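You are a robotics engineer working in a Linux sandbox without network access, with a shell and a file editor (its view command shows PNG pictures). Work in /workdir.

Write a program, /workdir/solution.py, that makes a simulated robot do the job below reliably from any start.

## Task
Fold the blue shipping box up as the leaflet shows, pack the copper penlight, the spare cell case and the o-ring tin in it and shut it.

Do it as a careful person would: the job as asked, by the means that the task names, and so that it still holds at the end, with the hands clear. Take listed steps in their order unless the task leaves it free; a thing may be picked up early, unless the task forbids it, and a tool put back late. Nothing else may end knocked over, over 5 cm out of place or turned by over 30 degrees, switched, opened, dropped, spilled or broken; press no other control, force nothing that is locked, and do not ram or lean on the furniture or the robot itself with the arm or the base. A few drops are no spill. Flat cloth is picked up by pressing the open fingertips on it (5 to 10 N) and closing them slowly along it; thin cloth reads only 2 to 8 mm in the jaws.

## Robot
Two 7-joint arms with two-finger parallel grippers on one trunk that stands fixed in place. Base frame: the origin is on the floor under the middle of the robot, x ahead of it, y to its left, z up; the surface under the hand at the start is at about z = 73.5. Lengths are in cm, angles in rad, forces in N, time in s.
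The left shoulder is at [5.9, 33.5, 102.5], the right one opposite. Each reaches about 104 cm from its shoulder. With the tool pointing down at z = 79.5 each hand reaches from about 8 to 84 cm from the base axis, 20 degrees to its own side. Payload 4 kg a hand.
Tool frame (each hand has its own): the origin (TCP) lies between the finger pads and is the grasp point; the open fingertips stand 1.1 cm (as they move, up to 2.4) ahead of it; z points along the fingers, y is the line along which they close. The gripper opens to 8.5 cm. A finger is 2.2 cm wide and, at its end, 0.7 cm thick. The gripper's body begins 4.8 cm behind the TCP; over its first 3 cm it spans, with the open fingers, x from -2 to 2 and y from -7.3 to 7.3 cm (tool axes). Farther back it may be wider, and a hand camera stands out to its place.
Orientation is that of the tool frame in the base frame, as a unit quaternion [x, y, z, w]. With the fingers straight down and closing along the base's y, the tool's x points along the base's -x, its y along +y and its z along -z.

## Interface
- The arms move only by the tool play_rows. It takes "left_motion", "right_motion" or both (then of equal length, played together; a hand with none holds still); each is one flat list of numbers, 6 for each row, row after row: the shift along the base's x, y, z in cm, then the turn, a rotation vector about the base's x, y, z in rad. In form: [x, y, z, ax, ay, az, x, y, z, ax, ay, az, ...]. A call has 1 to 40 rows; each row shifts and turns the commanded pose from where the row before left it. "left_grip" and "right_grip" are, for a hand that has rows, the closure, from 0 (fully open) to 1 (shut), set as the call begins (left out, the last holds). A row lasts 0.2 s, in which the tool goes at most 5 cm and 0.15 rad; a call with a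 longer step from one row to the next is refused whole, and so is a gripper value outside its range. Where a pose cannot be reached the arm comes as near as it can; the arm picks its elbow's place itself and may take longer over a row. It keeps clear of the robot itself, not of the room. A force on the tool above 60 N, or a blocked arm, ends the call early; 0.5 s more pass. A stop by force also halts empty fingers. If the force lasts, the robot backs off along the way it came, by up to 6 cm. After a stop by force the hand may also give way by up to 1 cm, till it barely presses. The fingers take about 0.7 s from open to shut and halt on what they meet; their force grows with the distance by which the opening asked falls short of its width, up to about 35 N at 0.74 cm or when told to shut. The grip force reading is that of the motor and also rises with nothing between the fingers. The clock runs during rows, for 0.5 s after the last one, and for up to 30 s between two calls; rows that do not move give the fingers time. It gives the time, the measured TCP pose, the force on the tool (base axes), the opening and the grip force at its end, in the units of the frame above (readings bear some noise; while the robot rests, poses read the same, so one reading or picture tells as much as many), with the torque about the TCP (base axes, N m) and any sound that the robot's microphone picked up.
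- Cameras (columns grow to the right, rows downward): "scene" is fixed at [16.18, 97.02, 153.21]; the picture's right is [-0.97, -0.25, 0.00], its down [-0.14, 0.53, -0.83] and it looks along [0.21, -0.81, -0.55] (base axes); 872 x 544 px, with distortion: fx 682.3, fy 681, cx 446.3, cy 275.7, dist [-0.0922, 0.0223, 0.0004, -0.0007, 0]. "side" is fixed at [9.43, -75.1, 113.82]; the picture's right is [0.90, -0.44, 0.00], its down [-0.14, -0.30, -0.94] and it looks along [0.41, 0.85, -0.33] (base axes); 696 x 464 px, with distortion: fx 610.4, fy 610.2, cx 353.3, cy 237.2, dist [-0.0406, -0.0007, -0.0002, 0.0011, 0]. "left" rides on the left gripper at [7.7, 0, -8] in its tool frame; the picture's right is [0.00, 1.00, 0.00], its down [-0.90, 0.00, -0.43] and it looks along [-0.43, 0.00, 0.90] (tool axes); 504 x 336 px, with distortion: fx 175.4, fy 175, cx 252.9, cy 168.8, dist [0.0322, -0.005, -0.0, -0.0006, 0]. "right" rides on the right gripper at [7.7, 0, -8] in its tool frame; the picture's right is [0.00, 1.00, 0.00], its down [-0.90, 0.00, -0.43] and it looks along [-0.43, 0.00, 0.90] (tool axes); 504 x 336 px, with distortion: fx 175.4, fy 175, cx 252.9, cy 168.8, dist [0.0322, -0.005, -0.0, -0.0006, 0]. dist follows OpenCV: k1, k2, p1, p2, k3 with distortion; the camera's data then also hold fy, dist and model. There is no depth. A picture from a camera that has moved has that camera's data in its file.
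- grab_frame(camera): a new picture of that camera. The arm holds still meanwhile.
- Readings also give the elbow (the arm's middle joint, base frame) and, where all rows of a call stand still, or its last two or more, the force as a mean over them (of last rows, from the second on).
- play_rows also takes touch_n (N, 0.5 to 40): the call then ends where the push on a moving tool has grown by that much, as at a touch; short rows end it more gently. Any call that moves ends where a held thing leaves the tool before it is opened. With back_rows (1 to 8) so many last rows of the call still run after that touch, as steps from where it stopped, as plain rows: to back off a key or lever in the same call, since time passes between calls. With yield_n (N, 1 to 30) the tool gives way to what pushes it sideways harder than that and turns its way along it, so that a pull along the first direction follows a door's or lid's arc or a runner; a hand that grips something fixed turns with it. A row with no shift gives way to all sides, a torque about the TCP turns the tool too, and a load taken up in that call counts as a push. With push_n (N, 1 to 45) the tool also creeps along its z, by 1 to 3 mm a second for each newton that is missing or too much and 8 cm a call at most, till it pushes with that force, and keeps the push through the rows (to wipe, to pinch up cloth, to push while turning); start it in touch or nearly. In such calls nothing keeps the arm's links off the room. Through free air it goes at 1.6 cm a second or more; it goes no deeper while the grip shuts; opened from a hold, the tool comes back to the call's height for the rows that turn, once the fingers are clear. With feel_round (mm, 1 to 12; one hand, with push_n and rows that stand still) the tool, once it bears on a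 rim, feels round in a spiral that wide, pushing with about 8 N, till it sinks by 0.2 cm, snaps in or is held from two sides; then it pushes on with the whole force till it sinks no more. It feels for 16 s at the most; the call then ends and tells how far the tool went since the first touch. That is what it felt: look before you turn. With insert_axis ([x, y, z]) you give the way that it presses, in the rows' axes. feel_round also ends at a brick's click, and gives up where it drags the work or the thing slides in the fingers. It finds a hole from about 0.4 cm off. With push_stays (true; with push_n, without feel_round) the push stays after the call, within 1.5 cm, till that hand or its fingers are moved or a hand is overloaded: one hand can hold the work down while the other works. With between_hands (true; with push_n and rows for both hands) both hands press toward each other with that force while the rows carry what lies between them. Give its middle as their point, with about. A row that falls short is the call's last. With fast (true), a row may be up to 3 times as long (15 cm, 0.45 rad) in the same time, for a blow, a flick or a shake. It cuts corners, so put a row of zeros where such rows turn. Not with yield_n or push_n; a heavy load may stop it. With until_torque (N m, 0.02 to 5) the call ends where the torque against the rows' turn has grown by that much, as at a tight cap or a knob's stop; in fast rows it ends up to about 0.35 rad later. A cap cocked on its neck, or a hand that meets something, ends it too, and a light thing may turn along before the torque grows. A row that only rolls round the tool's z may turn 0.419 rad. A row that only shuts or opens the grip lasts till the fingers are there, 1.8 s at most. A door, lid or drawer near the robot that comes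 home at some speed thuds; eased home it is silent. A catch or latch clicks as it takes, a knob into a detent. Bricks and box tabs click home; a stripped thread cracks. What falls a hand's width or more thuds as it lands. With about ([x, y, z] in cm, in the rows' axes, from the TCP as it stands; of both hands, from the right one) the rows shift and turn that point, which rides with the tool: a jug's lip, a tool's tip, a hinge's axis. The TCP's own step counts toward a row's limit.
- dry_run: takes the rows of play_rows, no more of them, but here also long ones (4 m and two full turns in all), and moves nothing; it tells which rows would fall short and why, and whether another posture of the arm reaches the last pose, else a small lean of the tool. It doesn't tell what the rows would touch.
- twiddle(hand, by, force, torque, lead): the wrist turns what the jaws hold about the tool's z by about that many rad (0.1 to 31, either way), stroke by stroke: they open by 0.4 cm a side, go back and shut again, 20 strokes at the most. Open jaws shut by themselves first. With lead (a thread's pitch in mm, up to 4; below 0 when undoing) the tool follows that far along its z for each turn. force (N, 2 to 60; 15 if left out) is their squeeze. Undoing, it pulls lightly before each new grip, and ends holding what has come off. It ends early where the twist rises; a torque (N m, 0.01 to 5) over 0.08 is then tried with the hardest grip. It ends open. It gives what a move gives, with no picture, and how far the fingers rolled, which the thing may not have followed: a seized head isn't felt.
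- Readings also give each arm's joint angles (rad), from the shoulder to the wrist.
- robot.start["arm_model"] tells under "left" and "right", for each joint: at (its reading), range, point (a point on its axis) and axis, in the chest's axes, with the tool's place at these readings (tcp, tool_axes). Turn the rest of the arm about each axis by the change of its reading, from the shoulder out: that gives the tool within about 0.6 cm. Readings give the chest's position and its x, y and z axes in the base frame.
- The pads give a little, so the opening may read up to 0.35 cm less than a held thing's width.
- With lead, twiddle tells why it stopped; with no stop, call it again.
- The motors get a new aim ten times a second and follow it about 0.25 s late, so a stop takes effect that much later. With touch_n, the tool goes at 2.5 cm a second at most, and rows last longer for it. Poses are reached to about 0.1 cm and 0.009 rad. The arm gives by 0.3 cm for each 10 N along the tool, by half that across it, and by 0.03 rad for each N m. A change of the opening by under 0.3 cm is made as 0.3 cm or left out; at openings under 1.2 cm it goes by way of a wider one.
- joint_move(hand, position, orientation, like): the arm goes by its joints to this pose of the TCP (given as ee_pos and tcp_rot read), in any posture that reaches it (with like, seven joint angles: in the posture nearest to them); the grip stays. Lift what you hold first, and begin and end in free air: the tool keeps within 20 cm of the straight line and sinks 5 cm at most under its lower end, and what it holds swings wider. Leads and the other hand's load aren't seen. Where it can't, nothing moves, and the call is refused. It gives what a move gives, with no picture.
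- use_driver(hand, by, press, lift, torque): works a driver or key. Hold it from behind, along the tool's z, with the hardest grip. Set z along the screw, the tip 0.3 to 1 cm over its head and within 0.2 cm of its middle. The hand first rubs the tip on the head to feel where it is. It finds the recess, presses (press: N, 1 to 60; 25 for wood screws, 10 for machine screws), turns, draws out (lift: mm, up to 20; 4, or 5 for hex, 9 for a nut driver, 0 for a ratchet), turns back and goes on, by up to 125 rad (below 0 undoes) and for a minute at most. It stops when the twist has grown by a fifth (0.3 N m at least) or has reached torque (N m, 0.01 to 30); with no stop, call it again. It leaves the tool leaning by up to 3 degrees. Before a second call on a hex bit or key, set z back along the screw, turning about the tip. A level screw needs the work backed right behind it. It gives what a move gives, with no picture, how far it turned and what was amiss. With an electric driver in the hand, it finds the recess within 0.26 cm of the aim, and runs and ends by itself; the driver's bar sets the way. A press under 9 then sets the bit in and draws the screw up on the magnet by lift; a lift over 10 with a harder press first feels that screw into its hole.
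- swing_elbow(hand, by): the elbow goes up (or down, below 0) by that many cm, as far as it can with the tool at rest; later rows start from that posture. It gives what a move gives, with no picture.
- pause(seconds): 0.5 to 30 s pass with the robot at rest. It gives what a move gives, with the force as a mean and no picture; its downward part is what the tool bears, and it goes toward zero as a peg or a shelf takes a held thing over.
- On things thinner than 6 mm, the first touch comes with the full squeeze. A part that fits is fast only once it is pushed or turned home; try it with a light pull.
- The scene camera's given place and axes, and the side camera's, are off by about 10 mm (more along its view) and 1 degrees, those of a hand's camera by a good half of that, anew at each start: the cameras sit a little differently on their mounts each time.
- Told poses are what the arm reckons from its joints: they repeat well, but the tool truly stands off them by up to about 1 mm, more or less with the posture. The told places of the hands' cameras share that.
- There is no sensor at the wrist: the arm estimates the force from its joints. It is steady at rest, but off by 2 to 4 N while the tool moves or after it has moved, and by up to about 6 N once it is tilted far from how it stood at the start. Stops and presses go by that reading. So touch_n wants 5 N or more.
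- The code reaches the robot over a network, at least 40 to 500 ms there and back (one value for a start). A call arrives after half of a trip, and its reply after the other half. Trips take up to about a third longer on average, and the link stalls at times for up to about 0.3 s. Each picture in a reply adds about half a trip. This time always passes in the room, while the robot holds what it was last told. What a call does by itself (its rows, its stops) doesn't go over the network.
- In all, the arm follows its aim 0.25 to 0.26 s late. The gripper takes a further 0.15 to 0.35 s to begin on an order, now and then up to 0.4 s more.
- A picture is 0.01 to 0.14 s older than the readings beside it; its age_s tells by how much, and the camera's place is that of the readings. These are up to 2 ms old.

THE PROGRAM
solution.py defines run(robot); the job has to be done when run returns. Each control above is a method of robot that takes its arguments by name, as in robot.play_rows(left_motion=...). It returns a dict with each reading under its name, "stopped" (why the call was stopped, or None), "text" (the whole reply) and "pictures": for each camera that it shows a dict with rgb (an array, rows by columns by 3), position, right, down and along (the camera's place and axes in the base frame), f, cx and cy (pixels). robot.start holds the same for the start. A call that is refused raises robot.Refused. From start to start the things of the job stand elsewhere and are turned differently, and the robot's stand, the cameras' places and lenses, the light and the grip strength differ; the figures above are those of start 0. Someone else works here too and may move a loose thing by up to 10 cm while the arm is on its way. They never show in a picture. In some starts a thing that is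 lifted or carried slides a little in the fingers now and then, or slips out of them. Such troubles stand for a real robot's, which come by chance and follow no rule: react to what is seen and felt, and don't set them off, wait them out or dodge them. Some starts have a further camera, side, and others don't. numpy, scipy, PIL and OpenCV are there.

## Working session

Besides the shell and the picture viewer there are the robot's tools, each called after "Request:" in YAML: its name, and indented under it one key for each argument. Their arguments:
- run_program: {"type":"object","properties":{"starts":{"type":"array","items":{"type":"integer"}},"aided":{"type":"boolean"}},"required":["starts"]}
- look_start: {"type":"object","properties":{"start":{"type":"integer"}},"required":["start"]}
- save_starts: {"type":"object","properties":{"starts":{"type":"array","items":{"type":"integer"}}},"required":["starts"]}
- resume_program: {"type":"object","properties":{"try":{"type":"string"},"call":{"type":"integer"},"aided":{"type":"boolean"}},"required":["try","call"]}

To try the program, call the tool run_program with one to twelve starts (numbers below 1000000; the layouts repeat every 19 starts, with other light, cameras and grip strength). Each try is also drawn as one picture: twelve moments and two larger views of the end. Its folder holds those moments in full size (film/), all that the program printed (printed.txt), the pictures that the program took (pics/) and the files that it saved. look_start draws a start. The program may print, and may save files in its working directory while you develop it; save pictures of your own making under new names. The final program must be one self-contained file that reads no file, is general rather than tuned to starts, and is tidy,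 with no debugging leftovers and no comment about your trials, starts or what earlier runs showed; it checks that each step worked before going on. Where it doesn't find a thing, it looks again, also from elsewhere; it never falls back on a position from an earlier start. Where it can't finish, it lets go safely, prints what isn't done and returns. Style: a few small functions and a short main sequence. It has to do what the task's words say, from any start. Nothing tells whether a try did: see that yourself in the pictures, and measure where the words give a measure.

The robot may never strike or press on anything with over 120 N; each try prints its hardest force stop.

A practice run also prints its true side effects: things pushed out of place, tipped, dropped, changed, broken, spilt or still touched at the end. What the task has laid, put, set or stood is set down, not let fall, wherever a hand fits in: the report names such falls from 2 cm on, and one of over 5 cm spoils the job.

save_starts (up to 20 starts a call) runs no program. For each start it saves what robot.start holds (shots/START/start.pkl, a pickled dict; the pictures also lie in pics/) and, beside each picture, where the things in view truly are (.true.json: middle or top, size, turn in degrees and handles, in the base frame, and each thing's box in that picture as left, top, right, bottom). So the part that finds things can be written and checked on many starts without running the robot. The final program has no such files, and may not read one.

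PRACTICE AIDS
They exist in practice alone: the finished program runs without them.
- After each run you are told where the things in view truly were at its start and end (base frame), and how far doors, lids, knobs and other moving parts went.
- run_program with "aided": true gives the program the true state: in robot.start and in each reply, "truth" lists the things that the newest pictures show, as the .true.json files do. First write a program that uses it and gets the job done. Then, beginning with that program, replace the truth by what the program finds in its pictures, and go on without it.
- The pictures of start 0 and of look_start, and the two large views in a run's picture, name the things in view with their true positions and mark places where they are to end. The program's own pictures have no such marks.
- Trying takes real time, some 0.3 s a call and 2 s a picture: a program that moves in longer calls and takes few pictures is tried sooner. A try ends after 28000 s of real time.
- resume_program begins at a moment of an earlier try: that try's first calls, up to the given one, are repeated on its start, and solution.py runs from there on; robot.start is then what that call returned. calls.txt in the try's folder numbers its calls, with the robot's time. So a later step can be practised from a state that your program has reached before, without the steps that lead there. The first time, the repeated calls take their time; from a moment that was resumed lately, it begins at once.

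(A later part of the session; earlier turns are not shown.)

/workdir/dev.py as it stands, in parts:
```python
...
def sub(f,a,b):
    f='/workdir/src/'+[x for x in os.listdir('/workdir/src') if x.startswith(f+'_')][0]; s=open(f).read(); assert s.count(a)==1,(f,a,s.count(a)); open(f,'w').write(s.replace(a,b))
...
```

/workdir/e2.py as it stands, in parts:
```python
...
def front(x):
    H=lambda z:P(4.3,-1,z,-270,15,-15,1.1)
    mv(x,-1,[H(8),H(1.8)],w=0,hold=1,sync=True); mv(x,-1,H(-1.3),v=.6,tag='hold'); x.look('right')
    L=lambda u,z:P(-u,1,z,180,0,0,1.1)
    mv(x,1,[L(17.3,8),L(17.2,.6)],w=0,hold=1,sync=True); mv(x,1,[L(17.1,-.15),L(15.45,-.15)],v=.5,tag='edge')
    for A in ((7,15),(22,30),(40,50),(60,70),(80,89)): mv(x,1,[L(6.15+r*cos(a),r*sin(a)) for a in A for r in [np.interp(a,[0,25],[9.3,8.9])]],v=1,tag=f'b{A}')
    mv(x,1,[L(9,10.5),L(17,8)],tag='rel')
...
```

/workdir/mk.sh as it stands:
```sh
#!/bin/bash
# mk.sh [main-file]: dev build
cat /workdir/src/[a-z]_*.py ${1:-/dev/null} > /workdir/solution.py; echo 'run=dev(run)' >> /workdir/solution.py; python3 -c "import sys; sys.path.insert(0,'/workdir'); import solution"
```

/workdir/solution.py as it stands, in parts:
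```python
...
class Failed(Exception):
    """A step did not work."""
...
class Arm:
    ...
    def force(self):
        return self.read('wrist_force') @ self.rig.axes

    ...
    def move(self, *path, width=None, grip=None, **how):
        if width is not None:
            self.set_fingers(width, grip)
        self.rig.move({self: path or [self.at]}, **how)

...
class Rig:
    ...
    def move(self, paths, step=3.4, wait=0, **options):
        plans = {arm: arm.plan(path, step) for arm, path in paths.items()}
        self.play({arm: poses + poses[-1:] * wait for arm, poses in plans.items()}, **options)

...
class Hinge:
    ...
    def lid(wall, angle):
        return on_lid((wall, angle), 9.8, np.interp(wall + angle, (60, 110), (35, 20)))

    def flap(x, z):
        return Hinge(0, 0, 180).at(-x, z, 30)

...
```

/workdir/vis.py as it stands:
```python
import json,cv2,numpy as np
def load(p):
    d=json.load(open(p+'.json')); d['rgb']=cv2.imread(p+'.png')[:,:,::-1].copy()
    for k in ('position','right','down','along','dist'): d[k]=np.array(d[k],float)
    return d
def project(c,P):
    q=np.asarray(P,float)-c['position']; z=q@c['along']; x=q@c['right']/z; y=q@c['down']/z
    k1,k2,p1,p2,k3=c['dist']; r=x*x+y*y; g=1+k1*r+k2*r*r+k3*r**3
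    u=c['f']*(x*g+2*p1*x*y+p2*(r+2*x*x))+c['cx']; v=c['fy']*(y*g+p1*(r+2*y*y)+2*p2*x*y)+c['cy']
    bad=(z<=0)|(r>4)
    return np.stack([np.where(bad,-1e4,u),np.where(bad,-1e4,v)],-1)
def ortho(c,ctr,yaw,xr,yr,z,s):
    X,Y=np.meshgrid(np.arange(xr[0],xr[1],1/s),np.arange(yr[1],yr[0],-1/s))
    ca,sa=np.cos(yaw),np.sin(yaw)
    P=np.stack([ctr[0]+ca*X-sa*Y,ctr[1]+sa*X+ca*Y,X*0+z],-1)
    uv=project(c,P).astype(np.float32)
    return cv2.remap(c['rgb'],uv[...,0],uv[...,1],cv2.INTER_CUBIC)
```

```bash
cd /workdir && python3 - <<'EOF'
from dev import sub
sub('e',"""    rig.back.move(lid(87, 73), step=0.6)
    rig.front.move(flap(-4.8, 6.1), step=0.6)
    rig.back.move(lid(88, 80), step=0.6)
    rig.front.move(flap(-9, 6.2), step=1)
""","""    rig.back.move(lid(87, 77), step=0.6)
    rig.front.move(flap(-4.7, 6.1), step=0.6)
    rig.back.move(lid(88, 80), step=0.6)
    rig.front.move(flap(-9, 6.2), step=1)
    if rig.back.force()[2] > 17:
        raise Failed('the flap has not gone in behind the wall')
""")
EOF
./mk.sh; grep -n "lid(87, 77)" solution.py
```

```text
1126:    rig.back.move(lid(87, 77), step=0.6)
```

Request:
run_program:
  starts: [245,228]
  aided: true

```text
start 245: the program ran to its end; ended at 964 s after 350 calls; force stops 0; side effects: none; picture: runs/089_start245/film.png
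truly, at the start (base frame, cm): blue shipping box middle [39.6, -3.8, 73.6], turned -68.0 degrees; copper penlight middle [54.3, 19.6, 74.5], turned 146.0 degrees; blue shipping box inside top [39.7, -3.8, 73.8], turned -68.0 degrees; spare cell case middle [55.6, -20.8, 74.4], turned -2.0 degrees; o-ring tin middle [44.6, -24.3, 74.4], turned 58.0 degrees; burnt board middle [55.5, -36.5, 74.9], turned -90.0 degrees; blue shipping box right side middle [43.9, -14.6, 73.6], turned to 0.0 degrees (shut 90.0, open 0.0); ribbed parts rest middle [45.0, -36.5, 74.1], turned -90.0 degrees; blue shipping box right back ear middle [51.8, -11.4, 73.6], turned to 0.0 degrees (shut 90.0, open 0.0); lamp thumb nut middle [46.5, -50.0, 82.3], turned -90.0 degrees; blue shipping box right front ear middle [35.7, -17.8, 73.6], turned to -0.0 degrees (shut 90.0, open 0.0); blue shipping box left back ear middle [43.2, 10.0, 73.6], turned to 0.0 degrees (shut 90.0, open 0.0); blue shipping box left lid wing middle [51.4, 12.1, 73.6], turned to 0.0 degrees (shut 90.0, open 0.0); blue shipping box left side middle [35.3, 6.9, 73.6], turned to 0.0 degrees (shut 90.0, open 0.0); blue shipping box right lid wing middle [59.1, -7.3, 73.6], turned to 0.0 degrees (shut 90.0, open 0.0); front frame middle [46.5, -55.0, 81.1], turned -90.0 degrees
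truly, at the end (base frame, cm): blue shipping box middle [43.6, -12.3, 73.6], turned -1.0 degrees; copper penlight middle [41.9, -8.5, 74.8], turned -95.0 degrees; blue shipping box inside top [43.6, -12.1, 73.8], turned -1.0 degrees; spare cell case middle [40.2, -13.5, 74.7], turned -92.0 degrees; o-ring tin middle [48.5, -12.8, 74.7], turned 27.0 degrees; blue shipping box wall top middle [43.5, -18.1, 78.5], turned to 88.6 degrees (shut 90.0, open 0.0); blue shipping box lid middle [43.6, -11.6, 78.2], turned to 95.4 degrees (shut 90.0, open 0.0); blue shipping box inner wall middle [43.5, -17.7, 76.1], turned to 90.6 degrees (shut 90.0, open 0.0); blue shipping box front wall middle [43.5, -18.5, 76.1], turned to 89.4 degrees (shut 90.0, open 0.0); blue shipping box lid flap middle [43.5, -17.3, 75.9], turned to 84.3 degrees (shut 90.0, open 0.0); blue shipping box right front ear middle [49.7, -18.2, 76.0], turned to 89.6 degrees (shut 90.0, open 0.0); blue shipping box left front ear middle [37.3, -18.0, 76.1], turned to 89.6 degrees (shut 90.0, open 0.0); blue shipping box right lid wing middle [52.2, -11.9, 76.4], turned to 94.1 degrees (shut 90.0, open 0.0); blue shipping box left lid wing middle [35.0, -11.6, 76.4], turned to 93.1 degrees (shut 90.0, open 0.0); blue shipping box right side middle [52.8, -12.4, 76.1], turned to 90.1 degrees (shut 90.0, open 0.0); blue shipping box left side middle [34.5, -12.1, 76.1], turned to 90.0 degrees (shut 90.0, open 0.0)
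truly, parts that move: blue shipping box right side turns from 90 (shut) to 0 (open) degrees: 0 at the start, 0 to 143 on the way, 90.1 at the end; blue shipping box right back ear turns from 90 (shut) to 0 (open) degrees: 0 at the start, -19.4 to 158.5 on the way, 86.8 at the end; blue shipping box right front ear turns from 90 (shut) to 0 (open) degrees: -0 at the start, -19.4 to 158.1 on the way, 89.6 at the end; blue shipping box left back ear turns from 90 (shut) to 0 (open) degrees: 0 at the start, -17.3 to 158.4 on the way, 90 at the end; blue shipping box left lid wing turns from 90 (shut) to 0 (open) degrees: 0 at the start, 0 to 164 on the way, 93.1 at the end; blue shipping box left side turns from 90 (shut) to 0 (open) degrees: 0 at the start, 0 to 142.2 on the way, 90 at the end; blue shipping box right lid wing turns from 90 (shut) to 0 (open) degrees: 0 at the start, 0 to 165.9 on the way, 94.1 at the end; blue shipping box left front ear turns from 90 (shut) to 0 (open) degrees: -0 at the start, -17.4 to 158.7 on the way, 89.6 at the end

start 228: the program ran to its end; ended at 815 s after 336 calls; force stops 0; side effects: none; picture: runs/089_start228/film.png
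truly, at the start (base frame, cm): blue shipping box middle [45.1, 3.5, 73.6], turned -109.0 degrees; copper penlight middle [46.0, 21.4, 74.5], turned 96.0 degrees; blue shipping box inside top [45.3, 3.5, 73.8], turned -109.0 degrees; spare cell case middle [56.2, -19.9, 74.4], turned 113.0 degrees; o-ring tin middle [32.2, -21.8, 74.4], turned 18.0 degrees; blue shipping box right back ear middle [49.4, -10.2, 73.6], turned to 0.0 degrees (shut 90.0, open 0.0); blue shipping box right lid wing middle [57.7, -11.9, 73.6], turned to 0.0 degrees (shut 90.0, open 0.0); yellow fuse middle [50.5, 34.5, 75.6], turned -90.0 degrees; blue shipping box left side middle [48.9, 14.5, 73.6], turned to 0.0 degrees (shut 90.0, open 0.0); blue shipping box right side middle [41.4, -7.4, 73.6], turned to 0.0 degrees (shut 90.0, open 0.0); blue shipping box left front ear middle [40.6, 17.3, 73.6], turned to -0.0 degrees (shut 90.0, open 0.0); burnt board middle [55.5, -36.5, 74.9], turned -90.0 degrees; fuse stand middle [50.5, 34.5, 74.2], turned -90.0 degrees; pack cell middle [37.6, 35.8, 77.1], turned -90.0 degrees; blue shipping box left back ear middle [57.0, 11.7, 73.6], turned to 0.0 degrees (shut 90.0, open 0.0); ribbed parts rest middle [45.0, -36.5, 74.1], turned -90.0 degrees
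truly, at the end (base frame, cm): blue shipping box middle [43.3, 9.8, 73.6], turned -179.0 degrees; copper penlight middle [41.5, 6.0, 74.8], turned 93.0 degrees; blue shipping box inside top [43.3, 9.6, 73.8], turned -179.0 degrees; spare cell case middle [39.7, 10.9, 74.7], turned 92.0 degrees; o-ring tin middle [48.2, 10.3, 74.7], turned -11.0 degrees; blue shipping box wall top middle [43.2, 15.6, 78.5], turned to 88.1 degrees (shut 90.0, open 0.0); blue shipping box lid middle [43.4, 9.1, 78.2], turned to 95.1 degrees (shut 90.0, open 0.0); blue shipping box inner wall middle [43.2, 15.3, 76.1], turned to 91.1 degrees (shut 90.0, open 0.0); blue shipping box front wall middle [43.2, 16.0, 76.1], turned to 89.4 degrees (shut 90.0, open 0.0); blue shipping box lid flap middle [43.2, 14.8, 76.0], turned to 84.5 degrees (shut 90.0, open 0.0); blue shipping box left front ear middle [49.4, 15.8, 76.0], turned to 89.6 degrees (shut 90.0, open 0.0); blue shipping box right front ear middle [37.0, 15.5, 76.1], turned to 89.6 degrees (shut 90.0, open 0.0); blue shipping box left lid wing middle [51.9, 9.5, 76.4], turned to 94.7 degrees (shut 90.0, open 0.0); blue shipping box right lid wing middle [34.8, 9.1, 76.4], turned to 95.0 degrees (shut 90.0, open 0.0); blue shipping box left side middle [52.5, 10.0, 76.1], turned to 90.1 degrees (shut 90.0, open 0.0); blue shipping box right side middle [34.2, 9.6, 76.1], turned to 89.9 degrees (shut 90.0, open 0.0)
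truly, parts that move: blue shipping box right back ear turns from 90 (shut) to 0 (open) degrees: 0 at the start, -14.6 to 159.3 on the way, 90 at the end; blue shipping box right lid wing turns from 90 (shut) to 0 (open) degrees: 0 at the start, 0 to 168.2 on the way, 95 at the end; blue shipping box left side turns from 90 (shut) to 0 (open) degrees: 0 at the start, 0 to 143.9 on the way, 90.1 at the end; blue shipping box right side turns from 90 (shut) to 0 (open) degrees: 0 at the start, 0 to 141.5 on the way, 89.9 at the end; blue shipping box left front ear turns from 90 (shut) to 0 (open) degrees: -0 at the start, -21.8 to 158 on the way, 89.6 at the end; blue shipping box left back ear turns from 90 (shut) to 0 (open) degrees: 0 at the start, -21.8 to 158.1 on the way, 85.9 at the end; blue shipping box front wall turns from 90 (shut) to 0 (open) degrees: -0 at the start, -0.2 to 92 on the way, 89.4 at the end; blue shipping box wall top turns from 90 (shut) to 0 (open) degrees: -0 at the start, -0 to 90.6 on the way, 88.1 at the end
```

```bash
cd /workdir && cp keep/v086.py solution.py; for r in runs/089_*; do echo $r; grep PRINT $r/log.txt; grep -B3 'step 16' $r/log.txt | cut -c1-200; sed -n '/step 16/,$p' $r/log.txt | grep 'shut\|err' | sed 's/ w0.0//g' | cut -c1-200; done
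```

```text
runs/089_start228
[313] 0s observe look r | 
   fit 43.07,9.83,271.26 91,94,84,84,89,86,34,69,99,94 met 0.95
   err 0.14,-0.23 -0.3
== step 16 call 313 shut the lid
== step 16 call 313 shut the lid
[320] 760s shut (oth -1,5,24) b:18.94,0.06,6.93 F -2,-0,1 e26 | 
[321] 765s shut (oth -4,5,24) b:-2.12,0.03,9.53 F 6,2,7 e12 | BW=90 LID=61 FLAP=68 nEb=90
[322] 768s shut f:-4.53,-0.08,6.17 F -2,2,-5 e24 (oth 3,0,6) | FLAP=107
[323] 770s shut b:-2.87,-0.02,7.87 F 4,-0,5 e12 | LID=73 FLAP=113
[324] 770s shut f:-4.81,-0.06,6.07 F -3,3,0 e25 | FLAP=106
[325] 771s shut b:-3.11,-0.03,7.28 F 3,-0,6 e12 | LID=78
[326] 773s shut f:-9.00,-0.01,6.20 F 0,2,-0 e25 | LID=80 FLAP=97
[327] 782s shut b:-3.70,-0.06,5.28 F 3,2,19 e12 | LID=93 FLAP=87
[328] 790s shut b:-3.73,-0.08,5.28 F 2,1,19 e12 | 
[329] 796s shut b:-3.75,-0.09,5.28 F 2,1,19 e12 | 
[330] 800s shut b:-3.66,0.03,6.55 F -1,-1,0 e12 | BW=88 LID=95 FLAP=84
   err 0.21,0.00 -0.2 BW 85/88 LID 95/95 FLAP 69/84
runs/089_start245
[327] 0s observe look r | 
   fit 43.38,-12.36,89.19 91,95,83,84,91,91,39,72,99,94 met 0.95
   err 0.16,-0.12 -0.2
== step 16 call 327 shut the lid
== step 16 call 327 shut the lid
[334] 902s shut b:18.65,-0.08,7.67 F 3,0,-0 e26 (oth -8,-1,23) | 
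[335] 908s shut b:-2.21,-0.03,9.43 F 5,-1,2 e12 (oth -7,-1,22) | BW=90 LID=62 nEb=90
[336] 912s shut f:-4.51,-0.04,6.15 F -5,-2,-1 e24 | FLAP=104
[337] 913s shut b:-2.73,-0.11,7.92 F 7,-0,5 e12 | LID=72 FLAP=109
[338] 914s shut f:-4.80,-0.02,6.07 F -5,-2,1 e24 | FLAP=102
[339] 916s shut b:-3.04,-0.13,7.23 F 6,-0,4 e12 | LID=78 FLAP=100
[340] 917s shut f:-9.06,-0.01,6.21 F -2,-2,-0 e25 | FLAP=97
[341] 926s shut b:-3.67,-0.10,5.28 F 5,2,16 e13 | LID=93 FLAP=87
[342] 935s shut b:-3.70,-0.12,5.29 F 5,1,16 e13 | 
[343] 941s shut b:-3.72,-0.13,5.29 F 4,1,16 e13 | 
[344] 946s shut b:-3.55,-0.07,6.54 F 1,-1,-3 e13 | BW=88 LID=95 FLAP=84
   err 0.23,0.02 0.2 BW 83/88 LID 97/95 FLAP 72/84
```

```bash
cd /workdir && cat src/[a-y]_*.py > solution.py && python3 -c "import solution" && grep -c "truth\|open(" solution.py; cp solution.py keep/v090.py; cp -r src keep/src090; diff keep/v086.py keep/v090.py
```

```text
0
1126,1127c1126,1127
<     rig.back.move(lid(87, 73), step=0.6)
<     rig.front.move(flap(-4.8, 6.1), step=0.6)
---
>     rig.back.move(lid(87, 77), step=0.6)
>     rig.front.move(flap(-4.7, 6.1), step=0.6)
1129a1130,1131
>     if rig.back.force()[2] > 17:
>         raise Failed('the flap has not gone in behind the wall')
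```

Request:
run_program:
  starts: [247,248,249,250,251,252,253,254,255,256]

```text
start 247: the program ran to its end; ended at 901 s after 342 calls; force stops 0; side effects: none; picture: runs/090_start247/film.png
truly, at the start (base frame, cm): blue shipping box middle [45.1, 3.6, 73.6], turned -109.0 degrees; copper penlight middle [46.0, 21.4, 74.5], turned 96.0 degrees; blue shipping box inside top [45.3, 3.5, 73.8], turned -109.0 degrees; spare cell case middle [56.2, -19.9, 74.4], turned 113.0 degrees; o-ring tin middle [32.2, -21.8, 74.4], turned 18.0 degrees; blue shipping box left side middle [48.9, 14.5, 73.6], turned to 0.0 degrees (shut 90.0, open 0.0); yellow fuse middle [50.5, 34.5, 75.6], turned -90.0 degrees; blue shipping box left front ear middle [40.6, 17.3, 73.6], turned to -0.0 degrees (shut 90.0, open 0.0); blue shipping box left back ear middle [57.0, 11.7, 73.6], turned to 0.0 degrees (shut 90.0, open 0.0); fuse stand middle [50.5, 34.5, 74.2], turned -90.0 degrees; pack cell middle [37.6, 35.8, 77.1], turned -90.0 degrees; spacer sleeve middle [46.0, 41.5, 75.8], turned -90.0 degrees; pack cell middle [33.4, 35.8, 77.1], turned -90.0 degrees; pack cell middle [37.6, 40.0, 77.1], turned -90.0 degrees; blue shipping box left lid wing middle [64.5, 7.9, 73.6], turned to 0.0 degrees (shut 90.0, open 0.0); blue shipping box front wall middle [37.0, 6.4, 73.6], turned to -0.0 degrees (shut 90.0, open 0.0)
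truly, at the end (base frame, cm): blue shipping box middle [43.5, 9.8, 73.6], turned -180.0 degrees; copper penlight middle [41.7, 6.0, 74.8], turned 92.0 degrees; blue shipping box inside top [43.5, 9.6, 73.8], turned -180.0 degrees; spare cell case middle [40.1, 11.0, 74.7], turned 90.0 degrees; o-ring tin middle [48.3, 10.2, 74.7], turned -12.0 degrees; blue shipping box wall top middle [43.5, 15.6, 78.5], turned to 87.3 degrees (shut 90.0, open 0.0); blue shipping box lid middle [43.5, 9.1, 78.3], turned to 93.9 degrees (shut 90.0, open 0.0); blue shipping box lid flap middle [43.5, 14.8, 76.2], turned to 85.8 degrees (shut 90.0, open 0.0); blue shipping box inner wall middle [43.5, 15.3, 76.1], turned to 91.8 degrees (shut 90.0, open 0.0); blue shipping box front wall middle [43.5, 16.0, 76.1], turned to 89.4 degrees (shut 90.0, open 0.0); blue shipping box right front ear middle [37.2, 15.6, 76.1], turned to 89.6 degrees (shut 90.0, open 0.0); blue shipping box left front ear middle [49.7, 15.7, 76.1], turned to 89.6 degrees (shut 90.0, open 0.0); blue shipping box right lid wing middle [34.9, 9.3, 76.5], turned to 93.6 degrees (shut 90.0, open 0.0); blue shipping box left lid wing middle [52.1, 9.3, 76.5], turned to 93.6 degrees (shut 90.0, open 0.0); blue shipping box right side middle [34.3, 9.7, 76.1], turned to 89.6 degrees (shut 90.0, open 0.0); blue shipping box left side middle [52.6, 9.8, 76.1], turned to 89.6 degrees (shut 90.0, open 0.0)
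truly, parts that move: blue shipping box left side turns from 90 (shut) to 0 (open) degrees: 0 at the start, 0 to 142.8 on the way, 89.6 at the end; blue shipping box left front ear turns from 90 (shut) to 0 (open) degrees: -0 at the start, -18.8 to 159 on the way, 89.6 at the end; blue shipping box left back ear turns from 90 (shut) to 0 (open) degrees: 0 at the start, -18.8 to 159 on the way, 86.7 at the end; blue shipping box left lid wing turns from 90 (shut) to 0 (open) degrees: 0 at the start, 0 to 165.5 on the way, 93.6 at the end; blue shipping box front wall turns from 90 (shut) to 0 (open) degrees: -0 at the start, -0.1 to 92.4 on the way, 89.4 at the end; blue shipping box wall top turns from 90 (shut) to 0 (open) degrees: -0 at the start, -0 to 89.8 on the way, 87.3 at the end; blue shipping box inner wall turns from 90 (shut) to 0 (open) degrees: -0 at the start, -0 to 135.8 on the way, 91.8 at the end; blue shipping box right side turns from 90 (shut) to 0 (open) degrees: 0 at the start, 0 to 142.9 on the way, 89.6 at the end

start 248: the program ran to its end; ended at 891 s after 356 calls; force stops 0; side effects: none; picture: runs/090_start248/film.png
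truly, at the start (base frame, cm): blue shipping box middle [40.0, 2.0, 73.6], turned -66.0 degrees; copper penlight middle [50.3, 24.7, 74.5], turned -78.0 degrees; blue shipping box inside top [40.1, 2.1, 73.8], turned -66.0 degrees; spare cell case middle [54.3, -20.0, 74.4], turned -41.0 degrees; o-ring tin middle [34.1, -19.3, 74.4], turned 94.0 degrees; lamp thumb nut middle [41.5, -45.0, 82.3], turned -90.0 degrees; burnt board middle [50.5, -31.5, 74.9], turned -90.0 degrees; ribbed parts rest middle [40.0, -31.5, 74.1], turned -90.0 degrees; blue shipping box left back ear middle [43.1, 16.0, 73.6], turned to 0.0 degrees (shut 90.0, open 0.0); blue shipping box left side middle [35.3, 12.6, 73.6], turned to 0.0 degrees (shut 90.0, open 0.0); blue shipping box left lid wing middle [51.2, 18.4, 73.6], turned to 0.0 degrees (shut 90.0, open 0.0); blue shipping box back wall middle [47.8, 5.5, 73.6], turned to -0.0 degrees (shut 90.0, open 0.0); front frame middle [41.5, -50.0, 81.1], turned -90.0 degrees; cover pane middle [41.5, -50.0, 80.4], turned -90.0 degrees; blue shipping box right side middle [44.6, -8.6, 73.6], turned to 0.0 degrees (shut 90.0, open 0.0); blue shipping box lid middle [55.2, 8.7, 73.6], turned to -0.0 degrees (shut 90.0, open 0.0)
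truly, at the end (base frame, cm): blue shipping box middle [41.6, -7.2, 73.6], turned 1.0 degrees; copper penlight middle [40.2, -3.4, 74.8], turned -90.0 degrees; blue shipping box inside top [41.6, -7.0, 73.8], turned 1.0 degrees; spare cell case middle [38.3, -8.5, 74.7], turned -89.0 degrees; o-ring tin middle [46.6, -7.4, 74.7], turned 35.0 degrees; blue shipping box wall top middle [41.8, -13.0, 78.5], turned to 88.0 degrees (shut 90.0, open 0.0); blue shipping box lid middle [41.6, -6.5, 78.1], turned to 95.4 degrees (shut 90.0, open 0.0); blue shipping box inner wall middle [41.8, -12.7, 76.1], turned to 91.1 degrees (shut 90.0, open 0.0); blue shipping box front wall middle [41.8, -13.4, 76.1], turned to 89.4 degrees (shut 90.0, open 0.0); blue shipping box lid flap middle [41.8, -12.2, 75.9], turned to 84.2 degrees (shut 90.0, open 0.0); blue shipping box left front ear middle [35.6, -13.2, 76.0], turned to 89.6 degrees (shut 90.0, open 0.0); blue shipping box right front ear middle [48.0, -12.9, 76.1], turned to 89.6 degrees (shut 90.0, open 0.0); blue shipping box left lid wing middle [33.0, -6.9, 76.4], turned to 93.8 degrees (shut 90.0, open 0.0); blue shipping box right lid wing middle [50.3, -6.5, 76.4], turned to 92.2 degrees (shut 90.0, open 0.0); blue shipping box left side middle [32.5, -7.4, 76.1], turned to 90.1 degrees (shut 90.0, open 0.0); blue shipping box right side middle [50.8, -7.0, 76.1], turned to 90.0 degrees (shut 90.0, open 0.0)
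truly, parts that move: blue shipping box left back ear turns from 90 (shut) to 0 (open) degrees: 0 at the start, -19.9 to 157.1 on the way, 86 at the end; blue shipping box left side turns from 90 (shut) to 0 (open) degrees: 0 at the start, 0 to 143.2 on the way, 90.1 at the end; blue shipping box left lid wing turns from 90 (shut) to 0 (open) degrees: 0 at the start, 0 to 165.6 on the way, 93.8 at the end; blue shipping box back wall turns from 90 (shut) to 0 (open) degrees: -0 at the start, -0.8 to 90.5 on the way, 87.6 at the end; blue shipping box right side turns from 90 (shut) to 0 (open) degrees: 0 at the start, 0 to 142.4 on the way, 90 at the end; blue shipping box lid turns from 90 (shut) to 0 (open) degrees: -0 at the start, -0.2 to 95.4 on the way, 95.4 at the end; blue shipping box left front ear turns from 90 (shut) to 0 (open) degrees: -0 at the start, -20 to 158.6 on the way, 89.6 at the end; blue shipping box front wall turns from 90 (shut) to 0 (open) degrees: -0 at the start, -0.1 to 91.6 on the way, 89.4 at the end

start 249: the program ran to its end; ended at 986 s after 335 calls; force stops 0; side effects: none; picture: runs/090_start249/film.png
truly, at the start (base frame, cm): blue shipping box middle [45.0, 3.7, 73.6], turned -72.0 degrees; copper penlight middle [53.7, 27.1, 74.5], turned -29.0 degrees; blue shipping box inside top [45.1, 3.8, 73.8], turned -72.0 degrees; spare cell case middle [52.5, -16.0, 74.4], turned -167.0 degrees; o-ring tin middle [31.8, -19.7, 74.4], turned 166.0 degrees; blue shipping box right side middle [48.6, -7.3, 73.6], turned to 0.0 degrees (shut 90.0, open 0.0); burnt board middle [55.5, -31.5, 74.9], turned -90.0 degrees; blue shipping box right front ear middle [40.2, -10.0, 73.6], turned to -0.0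 degrees (shut 90.0, open 0.0); blue shipping box right back ear middle [56.7, -4.6, 73.6], turned to 0.0 degrees (shut 90.0, open 0.0); ribbed parts rest middle [45.0, -31.5, 74.1], turned -90.0 degrees; blue shipping box left back ear middle [49.5, 17.3, 73.6], turned to 0.0 degrees (shut 90.0, open 0.0); blue shipping box left lid wing middle [57.8, 18.9, 73.6], turned to 0.0 degrees (shut 90.0, open 0.0); yellow fuse middle [50.5, 39.5, 75.6], turned -90.0 degrees; blue shipping box left side middle [41.4, 14.7, 73.6], turned to 0.0 degrees (shut 90.0, open 0.0); lamp thumb nut middle [46.5, -45.0, 82.3], turned -90.0 degrees; blue shipping box right lid wing middle [64.3, -1.0, 73.6], turned to 0.0 degrees (shut 90.0, open 0.0)
truly, at the end (base frame, cm): blue shipping box middle [43.8, -6.8, 73.6], turned -1.0 degrees; copper penlight middle [42.0, -3.0, 74.8], turned 81.0 degrees; blue shipping box inside top [43.8, -6.7, 73.8], turned -1.0 degrees; spare cell case middle [40.3, -7.9, 74.7], turned 88.0 degrees; o-ring tin middle [48.6, -7.2, 74.7], turned 45.0 degrees; blue shipping box wall top middle [43.7, -12.7, 78.5], turned to 88.1 degrees (shut 90.0, open 0.0); blue shipping box lid middle [43.8, -6.1, 78.1], turned to 95.5 degrees (shut 90.0, open 0.0); blue shipping box inner wall middle [43.7, -12.3, 76.1], turned to 91.0 degrees (shut 90.0, open 0.0); blue shipping box front wall middle [43.7, -13.0, 76.1], turned to 89.4 degrees (shut 90.0, open 0.0); blue shipping box lid flap middle [43.7, -11.9, 75.9], turned to 84.2 degrees (shut 90.0, open 0.0); blue shipping box right front ear middle [49.9, -12.8, 76.1], turned to 89.6 degrees (shut 90.0, open 0.0); blue shipping box left front ear middle [37.5, -12.6, 76.1], turned to 89.6 degrees (shut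 90.0, open 0.0); blue shipping box right lid wing middle [52.4, -6.5, 76.4], turned to 92.8 degrees (shut 90.0, open 0.0); blue shipping box left lid wing middle [35.3, -6.2, 76.4], turned to 94.0 degrees (shut 90.0, open 0.0); blue shipping box right side middle [53.0, -7.0, 76.1], turned to 90.0 degrees (shut 90.0, open 0.0); blue shipping box left side middle [34.7, -6.7, 76.1], turned to 90.0 degrees (shut 90.0, open 0.0)
truly, parts that move: blue shipping box right side turns from 90 (shut) to 0 (open) degrees: 0 at the start, 0 to 142.7 on the way, 90 at the end; blue shipping box right front ear turns from 90 (shut) to 0 (open) degrees: -0 at the start, -18.5 to 157.9 on the way, 89.6 at the end; blue shipping box right back ear turns from 90 (shut) to 0 (open) degrees: 0 at the start, -18.5 to 158.1 on the way, 86.8 at the end; blue shipping box left back ear turns from 90 (shut) to 0 (open) degrees: 0 at the start, -18.1 to 156.7 on the way, 90 at the end; blue shipping box left lid wing turns from 90 (shut) to 0 (open) degrees: 0 at the start, 0 to 164.9 on the way, 94 at the end; blue shipping box left side turns from 90 (shut) to 0 (open) degrees: 0 at the start, 0 to 142.6 on the way, 90 at the end; blue shipping box right lid wing turns from 90 (shut) to 0 (open) degrees: 0 at the start, 0 to 163.3 on the way, 92.8 at the end; blue shipping box left front ear turns from 90 (shut) to 0 (open) degrees: -0 at the start, -18.2 to 158.8 on the way, 89.6 at the end

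start 250: the program ran to its end; ended at 875 s after 352 calls; force stops 0; side effects: none; picture: runs/090_start250/film.png
truly, at the start (base frame, cm): blue shipping box middle [46.7, -9.8, 73.6], turned 77.0 degrees; copper penlight middle [43.6, 12.9, 74.5], turned -69.0 degrees; blue shipping box inside top [46.5, -9.7, 73.8], turned 77.0 degrees; spare cell case middle [52.5, -34.2, 74.4], turned -34.0 degrees; o-ring tin middle [29.0, -25.5, 74.4], turned -114.0 degrees; blue shipping box right back ear middle [41.0, 3.4, 73.6], turned to 0.0 degrees (shut 90.0, open 0.0); blue shipping box right lid wing middle [32.6, 4.2, 73.6], turned to 0.0 degrees (shut 90.0, open 0.0); blue shipping box back wall middle [38.3, -7.8, 73.6], turned to -0.0 degrees (shut 90.0, open 0.0); burnt board middle [50.5, -46.5, 74.9], turned -90.0 degrees; blue shipping box lid middle [30.5, -6.1, 73.6], turned to -0.0 degrees (shut 90.0, open 0.0); blue shipping box right side middle [49.3, 1.5, 73.6], turned to 0.0 degrees (shut 90.0, open 0.0); lamp thumb nut middle [41.5, -60.0, 82.3], turned -90.0 degrees; blue shipping box lid flap middle [23.1, -4.4, 73.6], turned to 0.0 degrees (shut 90.0, open 0.0); ribbed parts rest middle [40.0, -46.5, 74.1], turned -90.0 degrees; pack cell middle [32.6, 25.8, 77.1], turned -90.0 degrees; yellow fuse middle [45.5, 24.5, 75.6], turned -90.0 degrees
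truly, at the end (base frame, cm): blue shipping box middle [41.1, -21.9, 73.6], turned -1.0 degrees; copper penlight middle [39.6, -17.8, 74.8], turned -97.0 degrees; blue shipping box inside top [41.1, -21.8, 73.8], turned -1.0 degrees; spare cell case middle [37.8, -23.2, 74.7], turned -90.0 degrees; o-ring tin middle [46.0, -22.4, 74.7], turned -84.0 degrees; blue shipping box wall top middle [41.0, -27.8, 78.5], turned to 89.5 degrees (shut 90.0, open 0.0); blue shipping box lid middle [41.1, -21.2, 78.2], turned to 95.4 degrees (shut 90.0, open 0.0); blue shipping box inner wall middle [41.0, -27.4, 76.1], turned to 89.7 degrees (shut 90.0, open 0.0); blue shipping box front wall middle [41.0, -28.1, 76.1], turned to 89.4 degrees (shut 90.0, open 0.0); blue shipping box lid flap middle [41.1, -27.0, 75.9], turned to 84.3 degrees (shut 90.0, open 0.0); blue shipping box left front ear middle [34.8, -27.7, 76.0], turned to 89.6 degrees (shut 90.0, open 0.0); blue shipping box right front ear middle [47.3, -27.9, 76.0], turned to 89.6 degrees (shut 90.0, open 0.0); blue shipping box left lid wing middle [32.6, -21.3, 76.4], turned to 94.2 degrees (shut 90.0, open 0.0); blue shipping box right lid wing middle [49.8, -21.5, 76.4], turned to 92.2 degrees (shut 90.0, open 0.0); blue shipping box left side middle [32.0, -21.8, 76.1], turned to 90.1 degrees (shut 90.0, open 0.0); blue shipping box right side middle [50.3, -22.1, 76.1], turned to 90.1 degrees (shut 90.0, open 0.0)
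truly, parts that move: blue shipping box right back ear turns from 90 (shut) to 0 (open) degrees: 0 at the start, -18.1 to 159 on the way, 90 at the end; blue shipping box right lid wing turns from 90 (shut) to 0 (open) degrees: 0 at the start, 0 to 163.5 on the way, 92.2 at the end; blue shipping box back wall turns from 90 (shut) to 0 (open) degrees: -0 at the start, -0.6 to 90.6 on the way, 87.6 at the end; blue shipping box lid turns from 90 (shut) to 0 (open) degrees: -0 at the start, -0.3 to 95.4 on the way, 95.4 at the end; blue shipping box right side turns from 90 (shut) to 0 (open) degrees: 0 at the start, 0 to 142.5 on the way, 90.1 at the end; blue shipping box lid flap turns from 90 (shut) to 0 (open) degrees: 0 at the start, 0 to 125.4 on the way, 84.3 at the end; blue shipping box left side turns from 90 (shut) to 0 (open) degrees: 0 at the start, 0 to 142.5 on the way, 90.1 at the end; blue shipping box left back ear turns from 90 (shut) to 0 (open) degrees: 0 at the start, -18.1 to 157.3 on the way, 86.2 at the end

start 251: the program ran to its end; ended at 895 s after 351 calls; force stops 0; side effects: none; picture: runs/090_start251/film.png
truly, at the start (base frame, cm): blue shipping box middle [46.2, 1.9, 73.6], turned -94.0 degrees; copper penlight middle [34.2, 19.3, 74.5], turned -62.0 degrees; blue shipping box inside top [46.4, 1.9, 73.8], turned -94.0 degrees; spare cell case middle [56.2, -22.8, 74.4], turned -79.0 degrees; o-ring tin middle [38.6, -18.1, 74.4], turned 132.0 degrees; blue shipping box left front ear middle [38.3, 14.0, 73.6], turned to -0.0 degrees (shut 90.0, open 0.0); blue shipping box left side middle [47.0, 13.4, 73.6], turned to 0.0 degrees (shut 90.0, open 0.0); pack cell middle [37.6, 35.8, 77.1],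 turned -90.0 degrees; pack cell middle [33.4, 35.8, 77.1], turned -90.0 degrees; blue shipping box right side middle [45.4, -9.6, 73.6], turned to 0.0 degrees (shut 90.0, open 0.0); yellow fuse middle [50.5, 34.5, 75.6], turned -90.0 degrees; blue shipping box right front ear middle [36.7, -9.0, 73.6], turned to -0.0 degrees (shut 90.0, open 0.0); blue shipping box left back ear middle [55.5, 12.8, 73.6], turned to 0.0 degrees (shut 90.0, open 0.0); blue shipping box front wall middle [37.6, 2.5, 73.6], turned to -0.0 degrees (shut 90.0, open 0.0); pack cell middle [37.6, 40.0, 77.1], turned -90.0 degrees; blue shipping box wall top middle [34.9, 2.7, 73.6], turned to -0.0 degrees (shut 90.0, open 0.0)
truly, at the end (base frame, cm): blue shipping box middle [43.6, 10.0, 73.6], turned -178.0 degrees; copper penlight middle [42.1, 6.1, 74.8], turned -81.0 degrees; blue shipping box inside top [43.6, 9.8, 73.8], turned -178.0 degrees; spare cell case middle [40.0, 10.9, 74.7], turned -87.0 degrees; o-ring tin middle [48.5, 10.7, 74.7], turned 103.0 degrees; blue shipping box wall top middle [43.4, 15.9, 78.5], turned to 87.8 degrees (shut 90.0, open 0.0); blue shipping box lid middle [43.6, 9.3, 78.2], turned to 95.1 degrees (shut 90.0, open 0.0); blue shipping box inner wall middle [43.4, 15.5, 76.1], turned to 91.3 degrees (shut 90.0, open 0.0); blue shipping box front wall middle [43.4, 16.2, 76.1], turned to 89.4 degrees (shut 90.0, open 0.0); blue shipping box lid flap middle [43.4, 15.0, 76.0], turned to 84.6 degrees (shut 90.0, open 0.0); blue shipping box left front ear middle [49.6, 16.1, 76.1], turned to 89.6 degrees (shut 90.0, open 0.0); blue shipping box right front ear middle [37.1, 15.6, 76.1], turned to 89.6 degrees (shut 90.0, open 0.0); blue shipping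 box left lid wing middle [52.3, 9.9, 76.4], turned to 92.3 degrees (shut 90.0, open 0.0); blue shipping box right lid wing middle [35.0, 9.1, 76.4], turned to 93.5 degrees (shut 90.0, open 0.0); blue shipping box left side middle [52.8, 10.4, 76.1], turned to 89.7 degrees (shut 90.0, open 0.0); blue shipping box right side middle [34.5, 9.6, 76.1], turned to 89.8 degrees (shut 90.0, open 0.0)
truly, parts that move: blue shipping box left front ear turns from 90 (shut) to 0 (open) degrees: -0 at the start, -17.3 to 158.2 on the way, 89.6 at the end; blue shipping box left side turns from 90 (shut) to 0 (open) degrees: 0 at the start, 0 to 142.3 on the way, 89.7 at the end; blue shipping box right side turns from 90 (shut) to 0 (open) degrees: 0 at the start, 0 to 141.6 on the way, 89.8 at the end; blue shipping box right front ear turns from 90 (shut) to 0 (open) degrees: -0 at the start, -14.8 to 159.2 on the way, 89.6 at the end; blue shipping box left back ear turns from 90 (shut) to 0 (open) degrees: 0 at the start, -17.3 to 157 on the way, 85.6 at the end; blue shipping box front wall turns from 90 (shut) to 0 (open) degrees: -0 at the start, -0.1 to 92.3 on the way, 89.4 at the end; blue shipping box wall top turns from 90 (shut) to 0 (open) degrees: -0 at the start, -0 to 90.2 on the way, 87.8 at the end; blue shipping box inner wall turns from 90 (shut) to 0 (open) degrees: -0 at the start, -0 to 136.8 on the way, 91.3 at the end

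start 252: the program ran to its end; ended at 810 s after 345 calls; force stops 0; side effects: none; picture: runs/090_start252/film.png
truly, at the start (base frame, cm): blue shipping box middle [42.8, -4.8, 73.6], turned -75.0 degrees; copper penlight middle [61.4, 18.0, 74.5], turned -121.0 degrees; blue shipping box inside top [43.0, -4.8, 73.8], turned -75.0 degrees; spare cell case middle [61.1, -19.6, 74.4], turned -129.0 degrees; o-ring tin middle [51.7, -23.5, 74.4], turned 76.0 degrees; blue shipping box left lid wing middle [56.5, 9.6, 73.6], turned to 0.0 degrees (shut 90.0, open 0.0); blue shipping box left back ear middle [48.1, 8.5, 73.6], turned to 0.0 degrees (shut 90.0, open 0.0); yellow fuse middle [50.5, 34.5, 75.6], turned -90.0 degrees; blue shipping box left side middle [39.9, 6.4, 73.6], turned to 0.0 degrees (shut 90.0, open 0.0); fuse stand middle [50.5, 34.5, 74.2], turned -90.0 degrees; blue shipping box right side middle [45.8, -16.0, 73.6], turned to 0.0 degrees (shut 90.0, open 0.0); blue shipping box lid middle [58.9, -0.6, 73.6], turned to -0.0 degrees (shut 90.0, open 0.0); blue shipping box back wall middle [51.1, -2.6, 73.6], turned to -0.0 degrees (shut 90.0, open 0.0); blue shipping box right back ear middle [54.0, -13.8, 73.6], turned to 0.0 degrees (shut 90.0, open 0.0); pack cell middle [37.6, 35.8, 77.1], turned -90.0 degrees; burnt board middle [55.5, -36.5, 74.9], turned -90.0 degrees
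truly, at the end (base frame, cm): blue shipping box middle [43.8, -12.0, 73.6], turned -1.0 degrees; copper penlight middle [42.2, -8.2, 74.8], turned -99.0 degrees; blue shipping box inside top [43.8, -11.8, 73.8], turned -1.0 degrees; spare cell case middle [40.4, -13.2, 74.7], turned -91.0 degrees; o-ring tin middle [48.7, -12.5, 74.7], turned 32.0 degrees; blue shipping box wall top middle [43.7, -17.8, 78.5], turned to 88.1 degrees (shut 90.0, open 0.0); blue shipping box lid middle [43.8, -11.3, 78.2], turned to 95.2 degrees (shut 90.0, open 0.0); blue shipping box inner wall middle [43.7, -17.4, 76.1], turned to 91.1 degrees (shut 90.0, open 0.0); blue shipping box front wall middle [43.7, -18.2, 76.1], turned to 89.4 degrees (shut 90.0, open 0.0); blue shipping box lid flap middle [43.7, -17.0, 75.9], turned to 84.4 degrees (shut 90.0, open 0.0); blue shipping box right front ear middle [49.9, -18.0, 76.1], turned to 89.6 degrees (shut 90.0, open 0.0); blue shipping box left front ear middle [37.4, -17.7, 76.1], turned to 89.6 degrees (shut 90.0, open 0.0); blue shipping box right lid wing middle [52.5, -11.7, 76.4], turned to 92.4 degrees (shut 90.0, open 0.0); blue shipping box left lid wing middle [35.2, -11.2, 76.4], turned to 91.9 degrees (shut 90.0, open 0.0); blue shipping box right side middle [53.0, -12.2, 76.1], turned to 89.9 degrees (shut 90.0, open 0.0); blue shipping box left side middle [34.7, -11.7, 76.1], turned to 89.8 degrees (shut 90.0, open 0.0)
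truly, parts that move: blue shipping box left lid wing turns from 90 (shut) to 0 (open) degrees: 0 at the start, 0 to 162.7 on the way, 91.9 at the end; blue shipping box left back ear turns from 90 (shut) to 0 (open) degrees: 0 at the start, -14.3 to 159.3 on the way, 90 at the end; blue shipping box left side turns from 90 (shut) to 0 (open) degrees: 0 at the start, 0 to 141.4 on the way, 89.8 at the end; blue shipping box right side turns from 90 (shut) to 0 (open) degrees: 0 at the start, 0 to 142.2 on the way, 89.9 at the end; blue shipping box lid turns from 90 (shut) to 0 (open) degrees: -0 at the start, -0.1 to 95.2 on the way, 95.2 at the end; blue shipping box back wall turns from 90 (shut) to 0 (open) degrees: -0 at the start, -0.7 to 90.5 on the way, 87.6 at the end; blue shipping box right back ear turns from 90 (shut) to 0 (open) degrees: 0 at the start, -17.2 to 158.1 on the way, 86 at the end; blue shipping box left front ear turns from 90 (shut) to 0 (open) degrees: -0 at the start, -14.4 to 160.1 on the way, 89.6 at the end

start 253: the program ran to its end; ended at 849 s after 364 calls; force stops 0; side effects: copper penlight was let fall 4 cm into its place; picture: runs/090_start253/film.png
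truly, at the start (base frame, cm): blue shipping box middle [50.8, 3.2, 73.6], turned -123.0 degrees; copper penlight middle [56.7, 22.5, 74.5], turned 31.0 degrees; blue shipping box inside top [51.0, 3.1, 73.8], turned -123.0 degrees; spare cell case middle [55.0, -21.2, 74.4], turned 101.0 degrees; o-ring tin middle [69.7, -28.1, 74.4], turned 164.0 degrees; burnt board middle [60.5, -36.5, 74.9], turned -90.0 degrees; ribbed parts rest middle [50.0, -36.5, 74.1], turned -90.0 degrees; lamp thumb nut middle [51.5, -50.0, 82.3], turned -90.0 degrees; blue shipping box right lid wing middle [59.3, -14.7, 73.6], turned to 0.0 degrees (shut 90.0, open 0.0); blue shipping box right back ear middle [51.7, -11.1, 73.6], turned to 0.0 degrees (shut 90.0, open 0.0); front frame middle [51.5, -55.0, 81.1], turned -90.0 degrees; cover pane middle [51.5, -55.0, 80.4], turned -90.0 degrees; reflector block middle [51.5, -55.0, 79.2], turned -90.0 degrees; spacer plate middle [51.5, -55.0, 78.0], turned -90.0 degrees; new board middle [51.5, -55.0, 77.5], turned -90.0 degrees; blue shipping box right side middle [44.5, -6.5, 73.6], turned to 0.0 degrees (shut 90.0, open 0.0)
truly, at the end (base frame, cm): blue shipping box middle [45.4, 9.5, 73.6], turned -179.0 degrees; copper penlight middle [72.0, 24.2, 74.5], turned -142.0 degrees; blue shipping box inside top [45.4, 9.3, 73.8], turned -179.0 degrees; spare cell case middle [34.5, -26.2, 74.4], turned 146.0 degrees; o-ring tin middle [69.7, -28.1, 74.4], turned 164.0 degrees; blue shipping box lid flap middle [45.5, -5.4, 87.7], turned to 69.3 degrees (shut 90.0, open 0.0); blue shipping box wall top middle [45.3, 15.3, 78.5], turned to 88.5 degrees (shut 90.0, open 0.0); blue shipping box lid middle [45.5, -3.6, 81.3],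 turned to 20.0 degrees (shut 90.0, open 0.0); blue shipping box right lid wing middle [36.9, -2.3, 82.5], turned to 92.9 degrees (shut 90.0, open 0.0); blue shipping box left lid wing middle [54.2, -2.1, 82.5], turned to 91.4 degrees (shut 90.0, open 0.0); blue shipping box inner wall middle [45.3, 14.9, 76.1], turned to 90.6 degrees (shut 90.0, open 0.0); blue shipping box front wall middle [45.3, 15.7, 76.1], turned to 89.4 degrees (shut 90.0, open 0.0); blue shipping box left front ear middle [51.6, 15.4, 76.0], turned to 89.6 degrees (shut 90.0, open 0.0); blue shipping box right front ear middle [39.1, 15.3, 76.0], turned to 89.6 degrees (shut 90.0, open 0.0); blue shipping box left side middle [54.5, 9.6, 76.1], turned to 90.1 degrees (shut 90.0, open 0.0); blue shipping box right side middle [36.3, 9.4, 76.1], turned to 90.3 degrees (shut 90.0, open 0.0)
truly, parts that move: blue shipping box right lid wing turns from 90 (shut) to 0 (open) degrees: 0 at the start, 0 to 163.8 on the way, 92.9 at the end; blue shipping box right back ear turns from 90 (shut) to 0 (open) degrees: 0 at the start, -18 to 157.9 on the way, 86.3 at the end; blue shipping box right side turns from 90 (shut) to 0 (open) degrees: 0 at the start, 0 to 142.5 on the way, 90.3 at the end; blue shipping box inner wall turns from 90 (shut) to 0 (open) degrees: -0 at the start, -0 to 137 on the way, 90.6 at the end; blue shipping box wall top turns from 90 (shut) to 0 (open) degrees: -0 at the start, -0 to 90.7 on the way, 88.5 at the end; blue shipping box front wall turns from 90 (shut) to 0 (open) degrees: -0 at the start, -0.1 to 92 on the way, 89.4 at the end; blue shipping box left front ear turns from 90 (shut) to 0 (open) degrees: -0 at the start, -12.6 to 158.4 on the way, 89.6 at the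 end; blue shipping box right front ear turns from 90 (shut) to 0 (open) degrees: -0 at the start, -18 to 156.8 on the way, 89.6 at the end
pack the copper penlight: the copper penlight was not found
pack the copper penlight: the copper penlight was not found
pack the copper penlight: the copper penlight was not found
pack the copper penlight: the copper penlight was not found
The box is not packed and shut: could not pack the copper penlight

start 254: the program ran to its end; ended at 894 s after 340 calls; force stops 0; side effects: none; picture: runs/090_start254/film.png
truly, at the start (base frame, cm): blue shipping box middle [44.4, -1.7, 73.6], turned -91.0 degrees; copper penlight middle [54.6, 16.9, 74.5], turned 6.0 degrees; blue shipping box inside top [44.5, -1.7, 73.8], turned -91.0 degrees; spare cell case middle [58.6, -24.8, 74.4], turned -50.0 degrees; o-ring tin middle [32.0, -28.5, 74.4], turned -46.0 degrees; blue shipping box left side middle [44.6, 9.9, 73.6], turned to 0.0 degrees (shut 90.0, open 0.0); blue shipping box left back ear middle [53.1, 9.7, 73.6], turned to 0.0 degrees (shut 90.0, open 0.0); blue shipping box left front ear middle [35.9, 10.0, 73.6], turned to -0.0 degrees (shut 90.0, open 0.0); blue shipping box right side middle [44.1, -13.3, 73.6], turned to 0.0 degrees (shut 90.0, open 0.0); blue shipping box right back ear middle [52.6, -13.4, 73.6], turned to 0.0 degrees (shut 90.0, open 0.0); blue shipping box back wall middle [52.9, -1.9, 73.6], turned to -0.0 degrees (shut 90.0, open 0.0); blue shipping box front wall middle [35.8, -1.5, 73.6], turned to -0.0 degrees (shut 90.0, open 0.0); yellow fuse middle [50.5, 29.5, 75.6], turned -90.0 degrees; pack cell middle [37.6, 30.8, 77.1], turned -90.0 degrees; blue shipping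 box wall top middle [33.0, -1.5, 73.6], turned to -0.0 degrees (shut 90.0, open 0.0); burnt board middle [55.5, -41.5, 74.9], turned -90.0 degrees
truly, at the end (base frame, cm): blue shipping box middle [43.8, 4.7, 73.6], turned -180.0 degrees; copper penlight middle [42.0, 0.9, 74.8], turned 94.0 degrees; blue shipping box inside top [43.8, 4.6, 73.8], turned -180.0 degrees; spare cell case middle [40.5, 5.9, 74.7], turned -92.0 degrees; o-ring tin middle [48.7, 5.1, 74.7], turned -76.0 degrees; blue shipping box wall top middle [43.8, 10.6, 78.5], turned to 88.2 degrees (shut 90.0, open 0.0); blue shipping box lid middle [43.8, 4.0, 78.2], turned to 95.2 degrees (shut 90.0, open 0.0); blue shipping box inner wall middle [43.8, 10.2, 76.1], turned to 91.0 degrees (shut 90.0, open 0.0); blue shipping box front wall middle [43.8, 10.9, 76.1], turned to 89.4 degrees (shut 90.0, open 0.0); blue shipping box lid flap middle [43.8, 9.8, 75.9], turned to 84.4 degrees (shut 90.0, open 0.0); blue shipping box right front ear middle [37.5, 10.5, 76.1], turned to 89.6 degrees (shut 90.0, open 0.0); blue shipping box left front ear middle [50.0, 10.6, 76.1], turned to 89.6 degrees (shut 90.0, open 0.0); blue shipping box right lid wing middle [35.2, 4.1, 76.4], turned to 93.9 degrees (shut 90.0, open 0.0); blue shipping box left lid wing middle [52.4, 4.3, 76.4], turned to 92.4 degrees (shut 90.0, open 0.0); blue shipping box right side middle [34.7, 4.7, 76.1], turned to 89.9 degrees (shut 90.0, open 0.0); blue shipping box left side middle [53.0, 4.8, 76.1], turned to 90.0 degrees (shut 90.0, open 0.0)
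truly, parts that move: blue shipping box left side turns from 90 (shut) to 0 (open) degrees: 0 at the start, 0 to 143.4 on the way, 90 at the end; blue shipping box left back ear turns from 90 (shut) to 0 (open) degrees: 0 at the start, -20.4 to 159.1 on the way, 90 at the end; blue shipping box left front ear turns from 90 (shut) to 0 (open) degrees: -0 at the start, -20.4 to 159.4 on the way, 89.6 at the end; blue shipping box right side turns from 90 (shut) to 0 (open) degrees: 0 at the start, 0 to 143.4 on the way, 89.9 at the end; blue shipping box right back ear turns from 90 (shut) to 0 (open) degrees: 0 at the start, -20.4 to 155.8 on the way, 85.9 at the end; blue shipping box back wall turns from 90 (shut) to 0 (open) degrees: -0 at the start, -0.9 to 90.6 on the way, 87.6 at the end; blue shipping box front wall turns from 90 (shut) to 0 (open) degrees: -0 at the start, -0.1 to 91.6 on the way, 89.4 at the end; blue shipping box wall top turns from 90 (shut) to 0 (open) degrees: -0 at the start, -0 to 90.7 on the way, 88.2 at the end

start 255: the program ran to its end; ended at 916 s after 353 calls; force stops 0; side effects: none; picture: runs/090_start255/film.png
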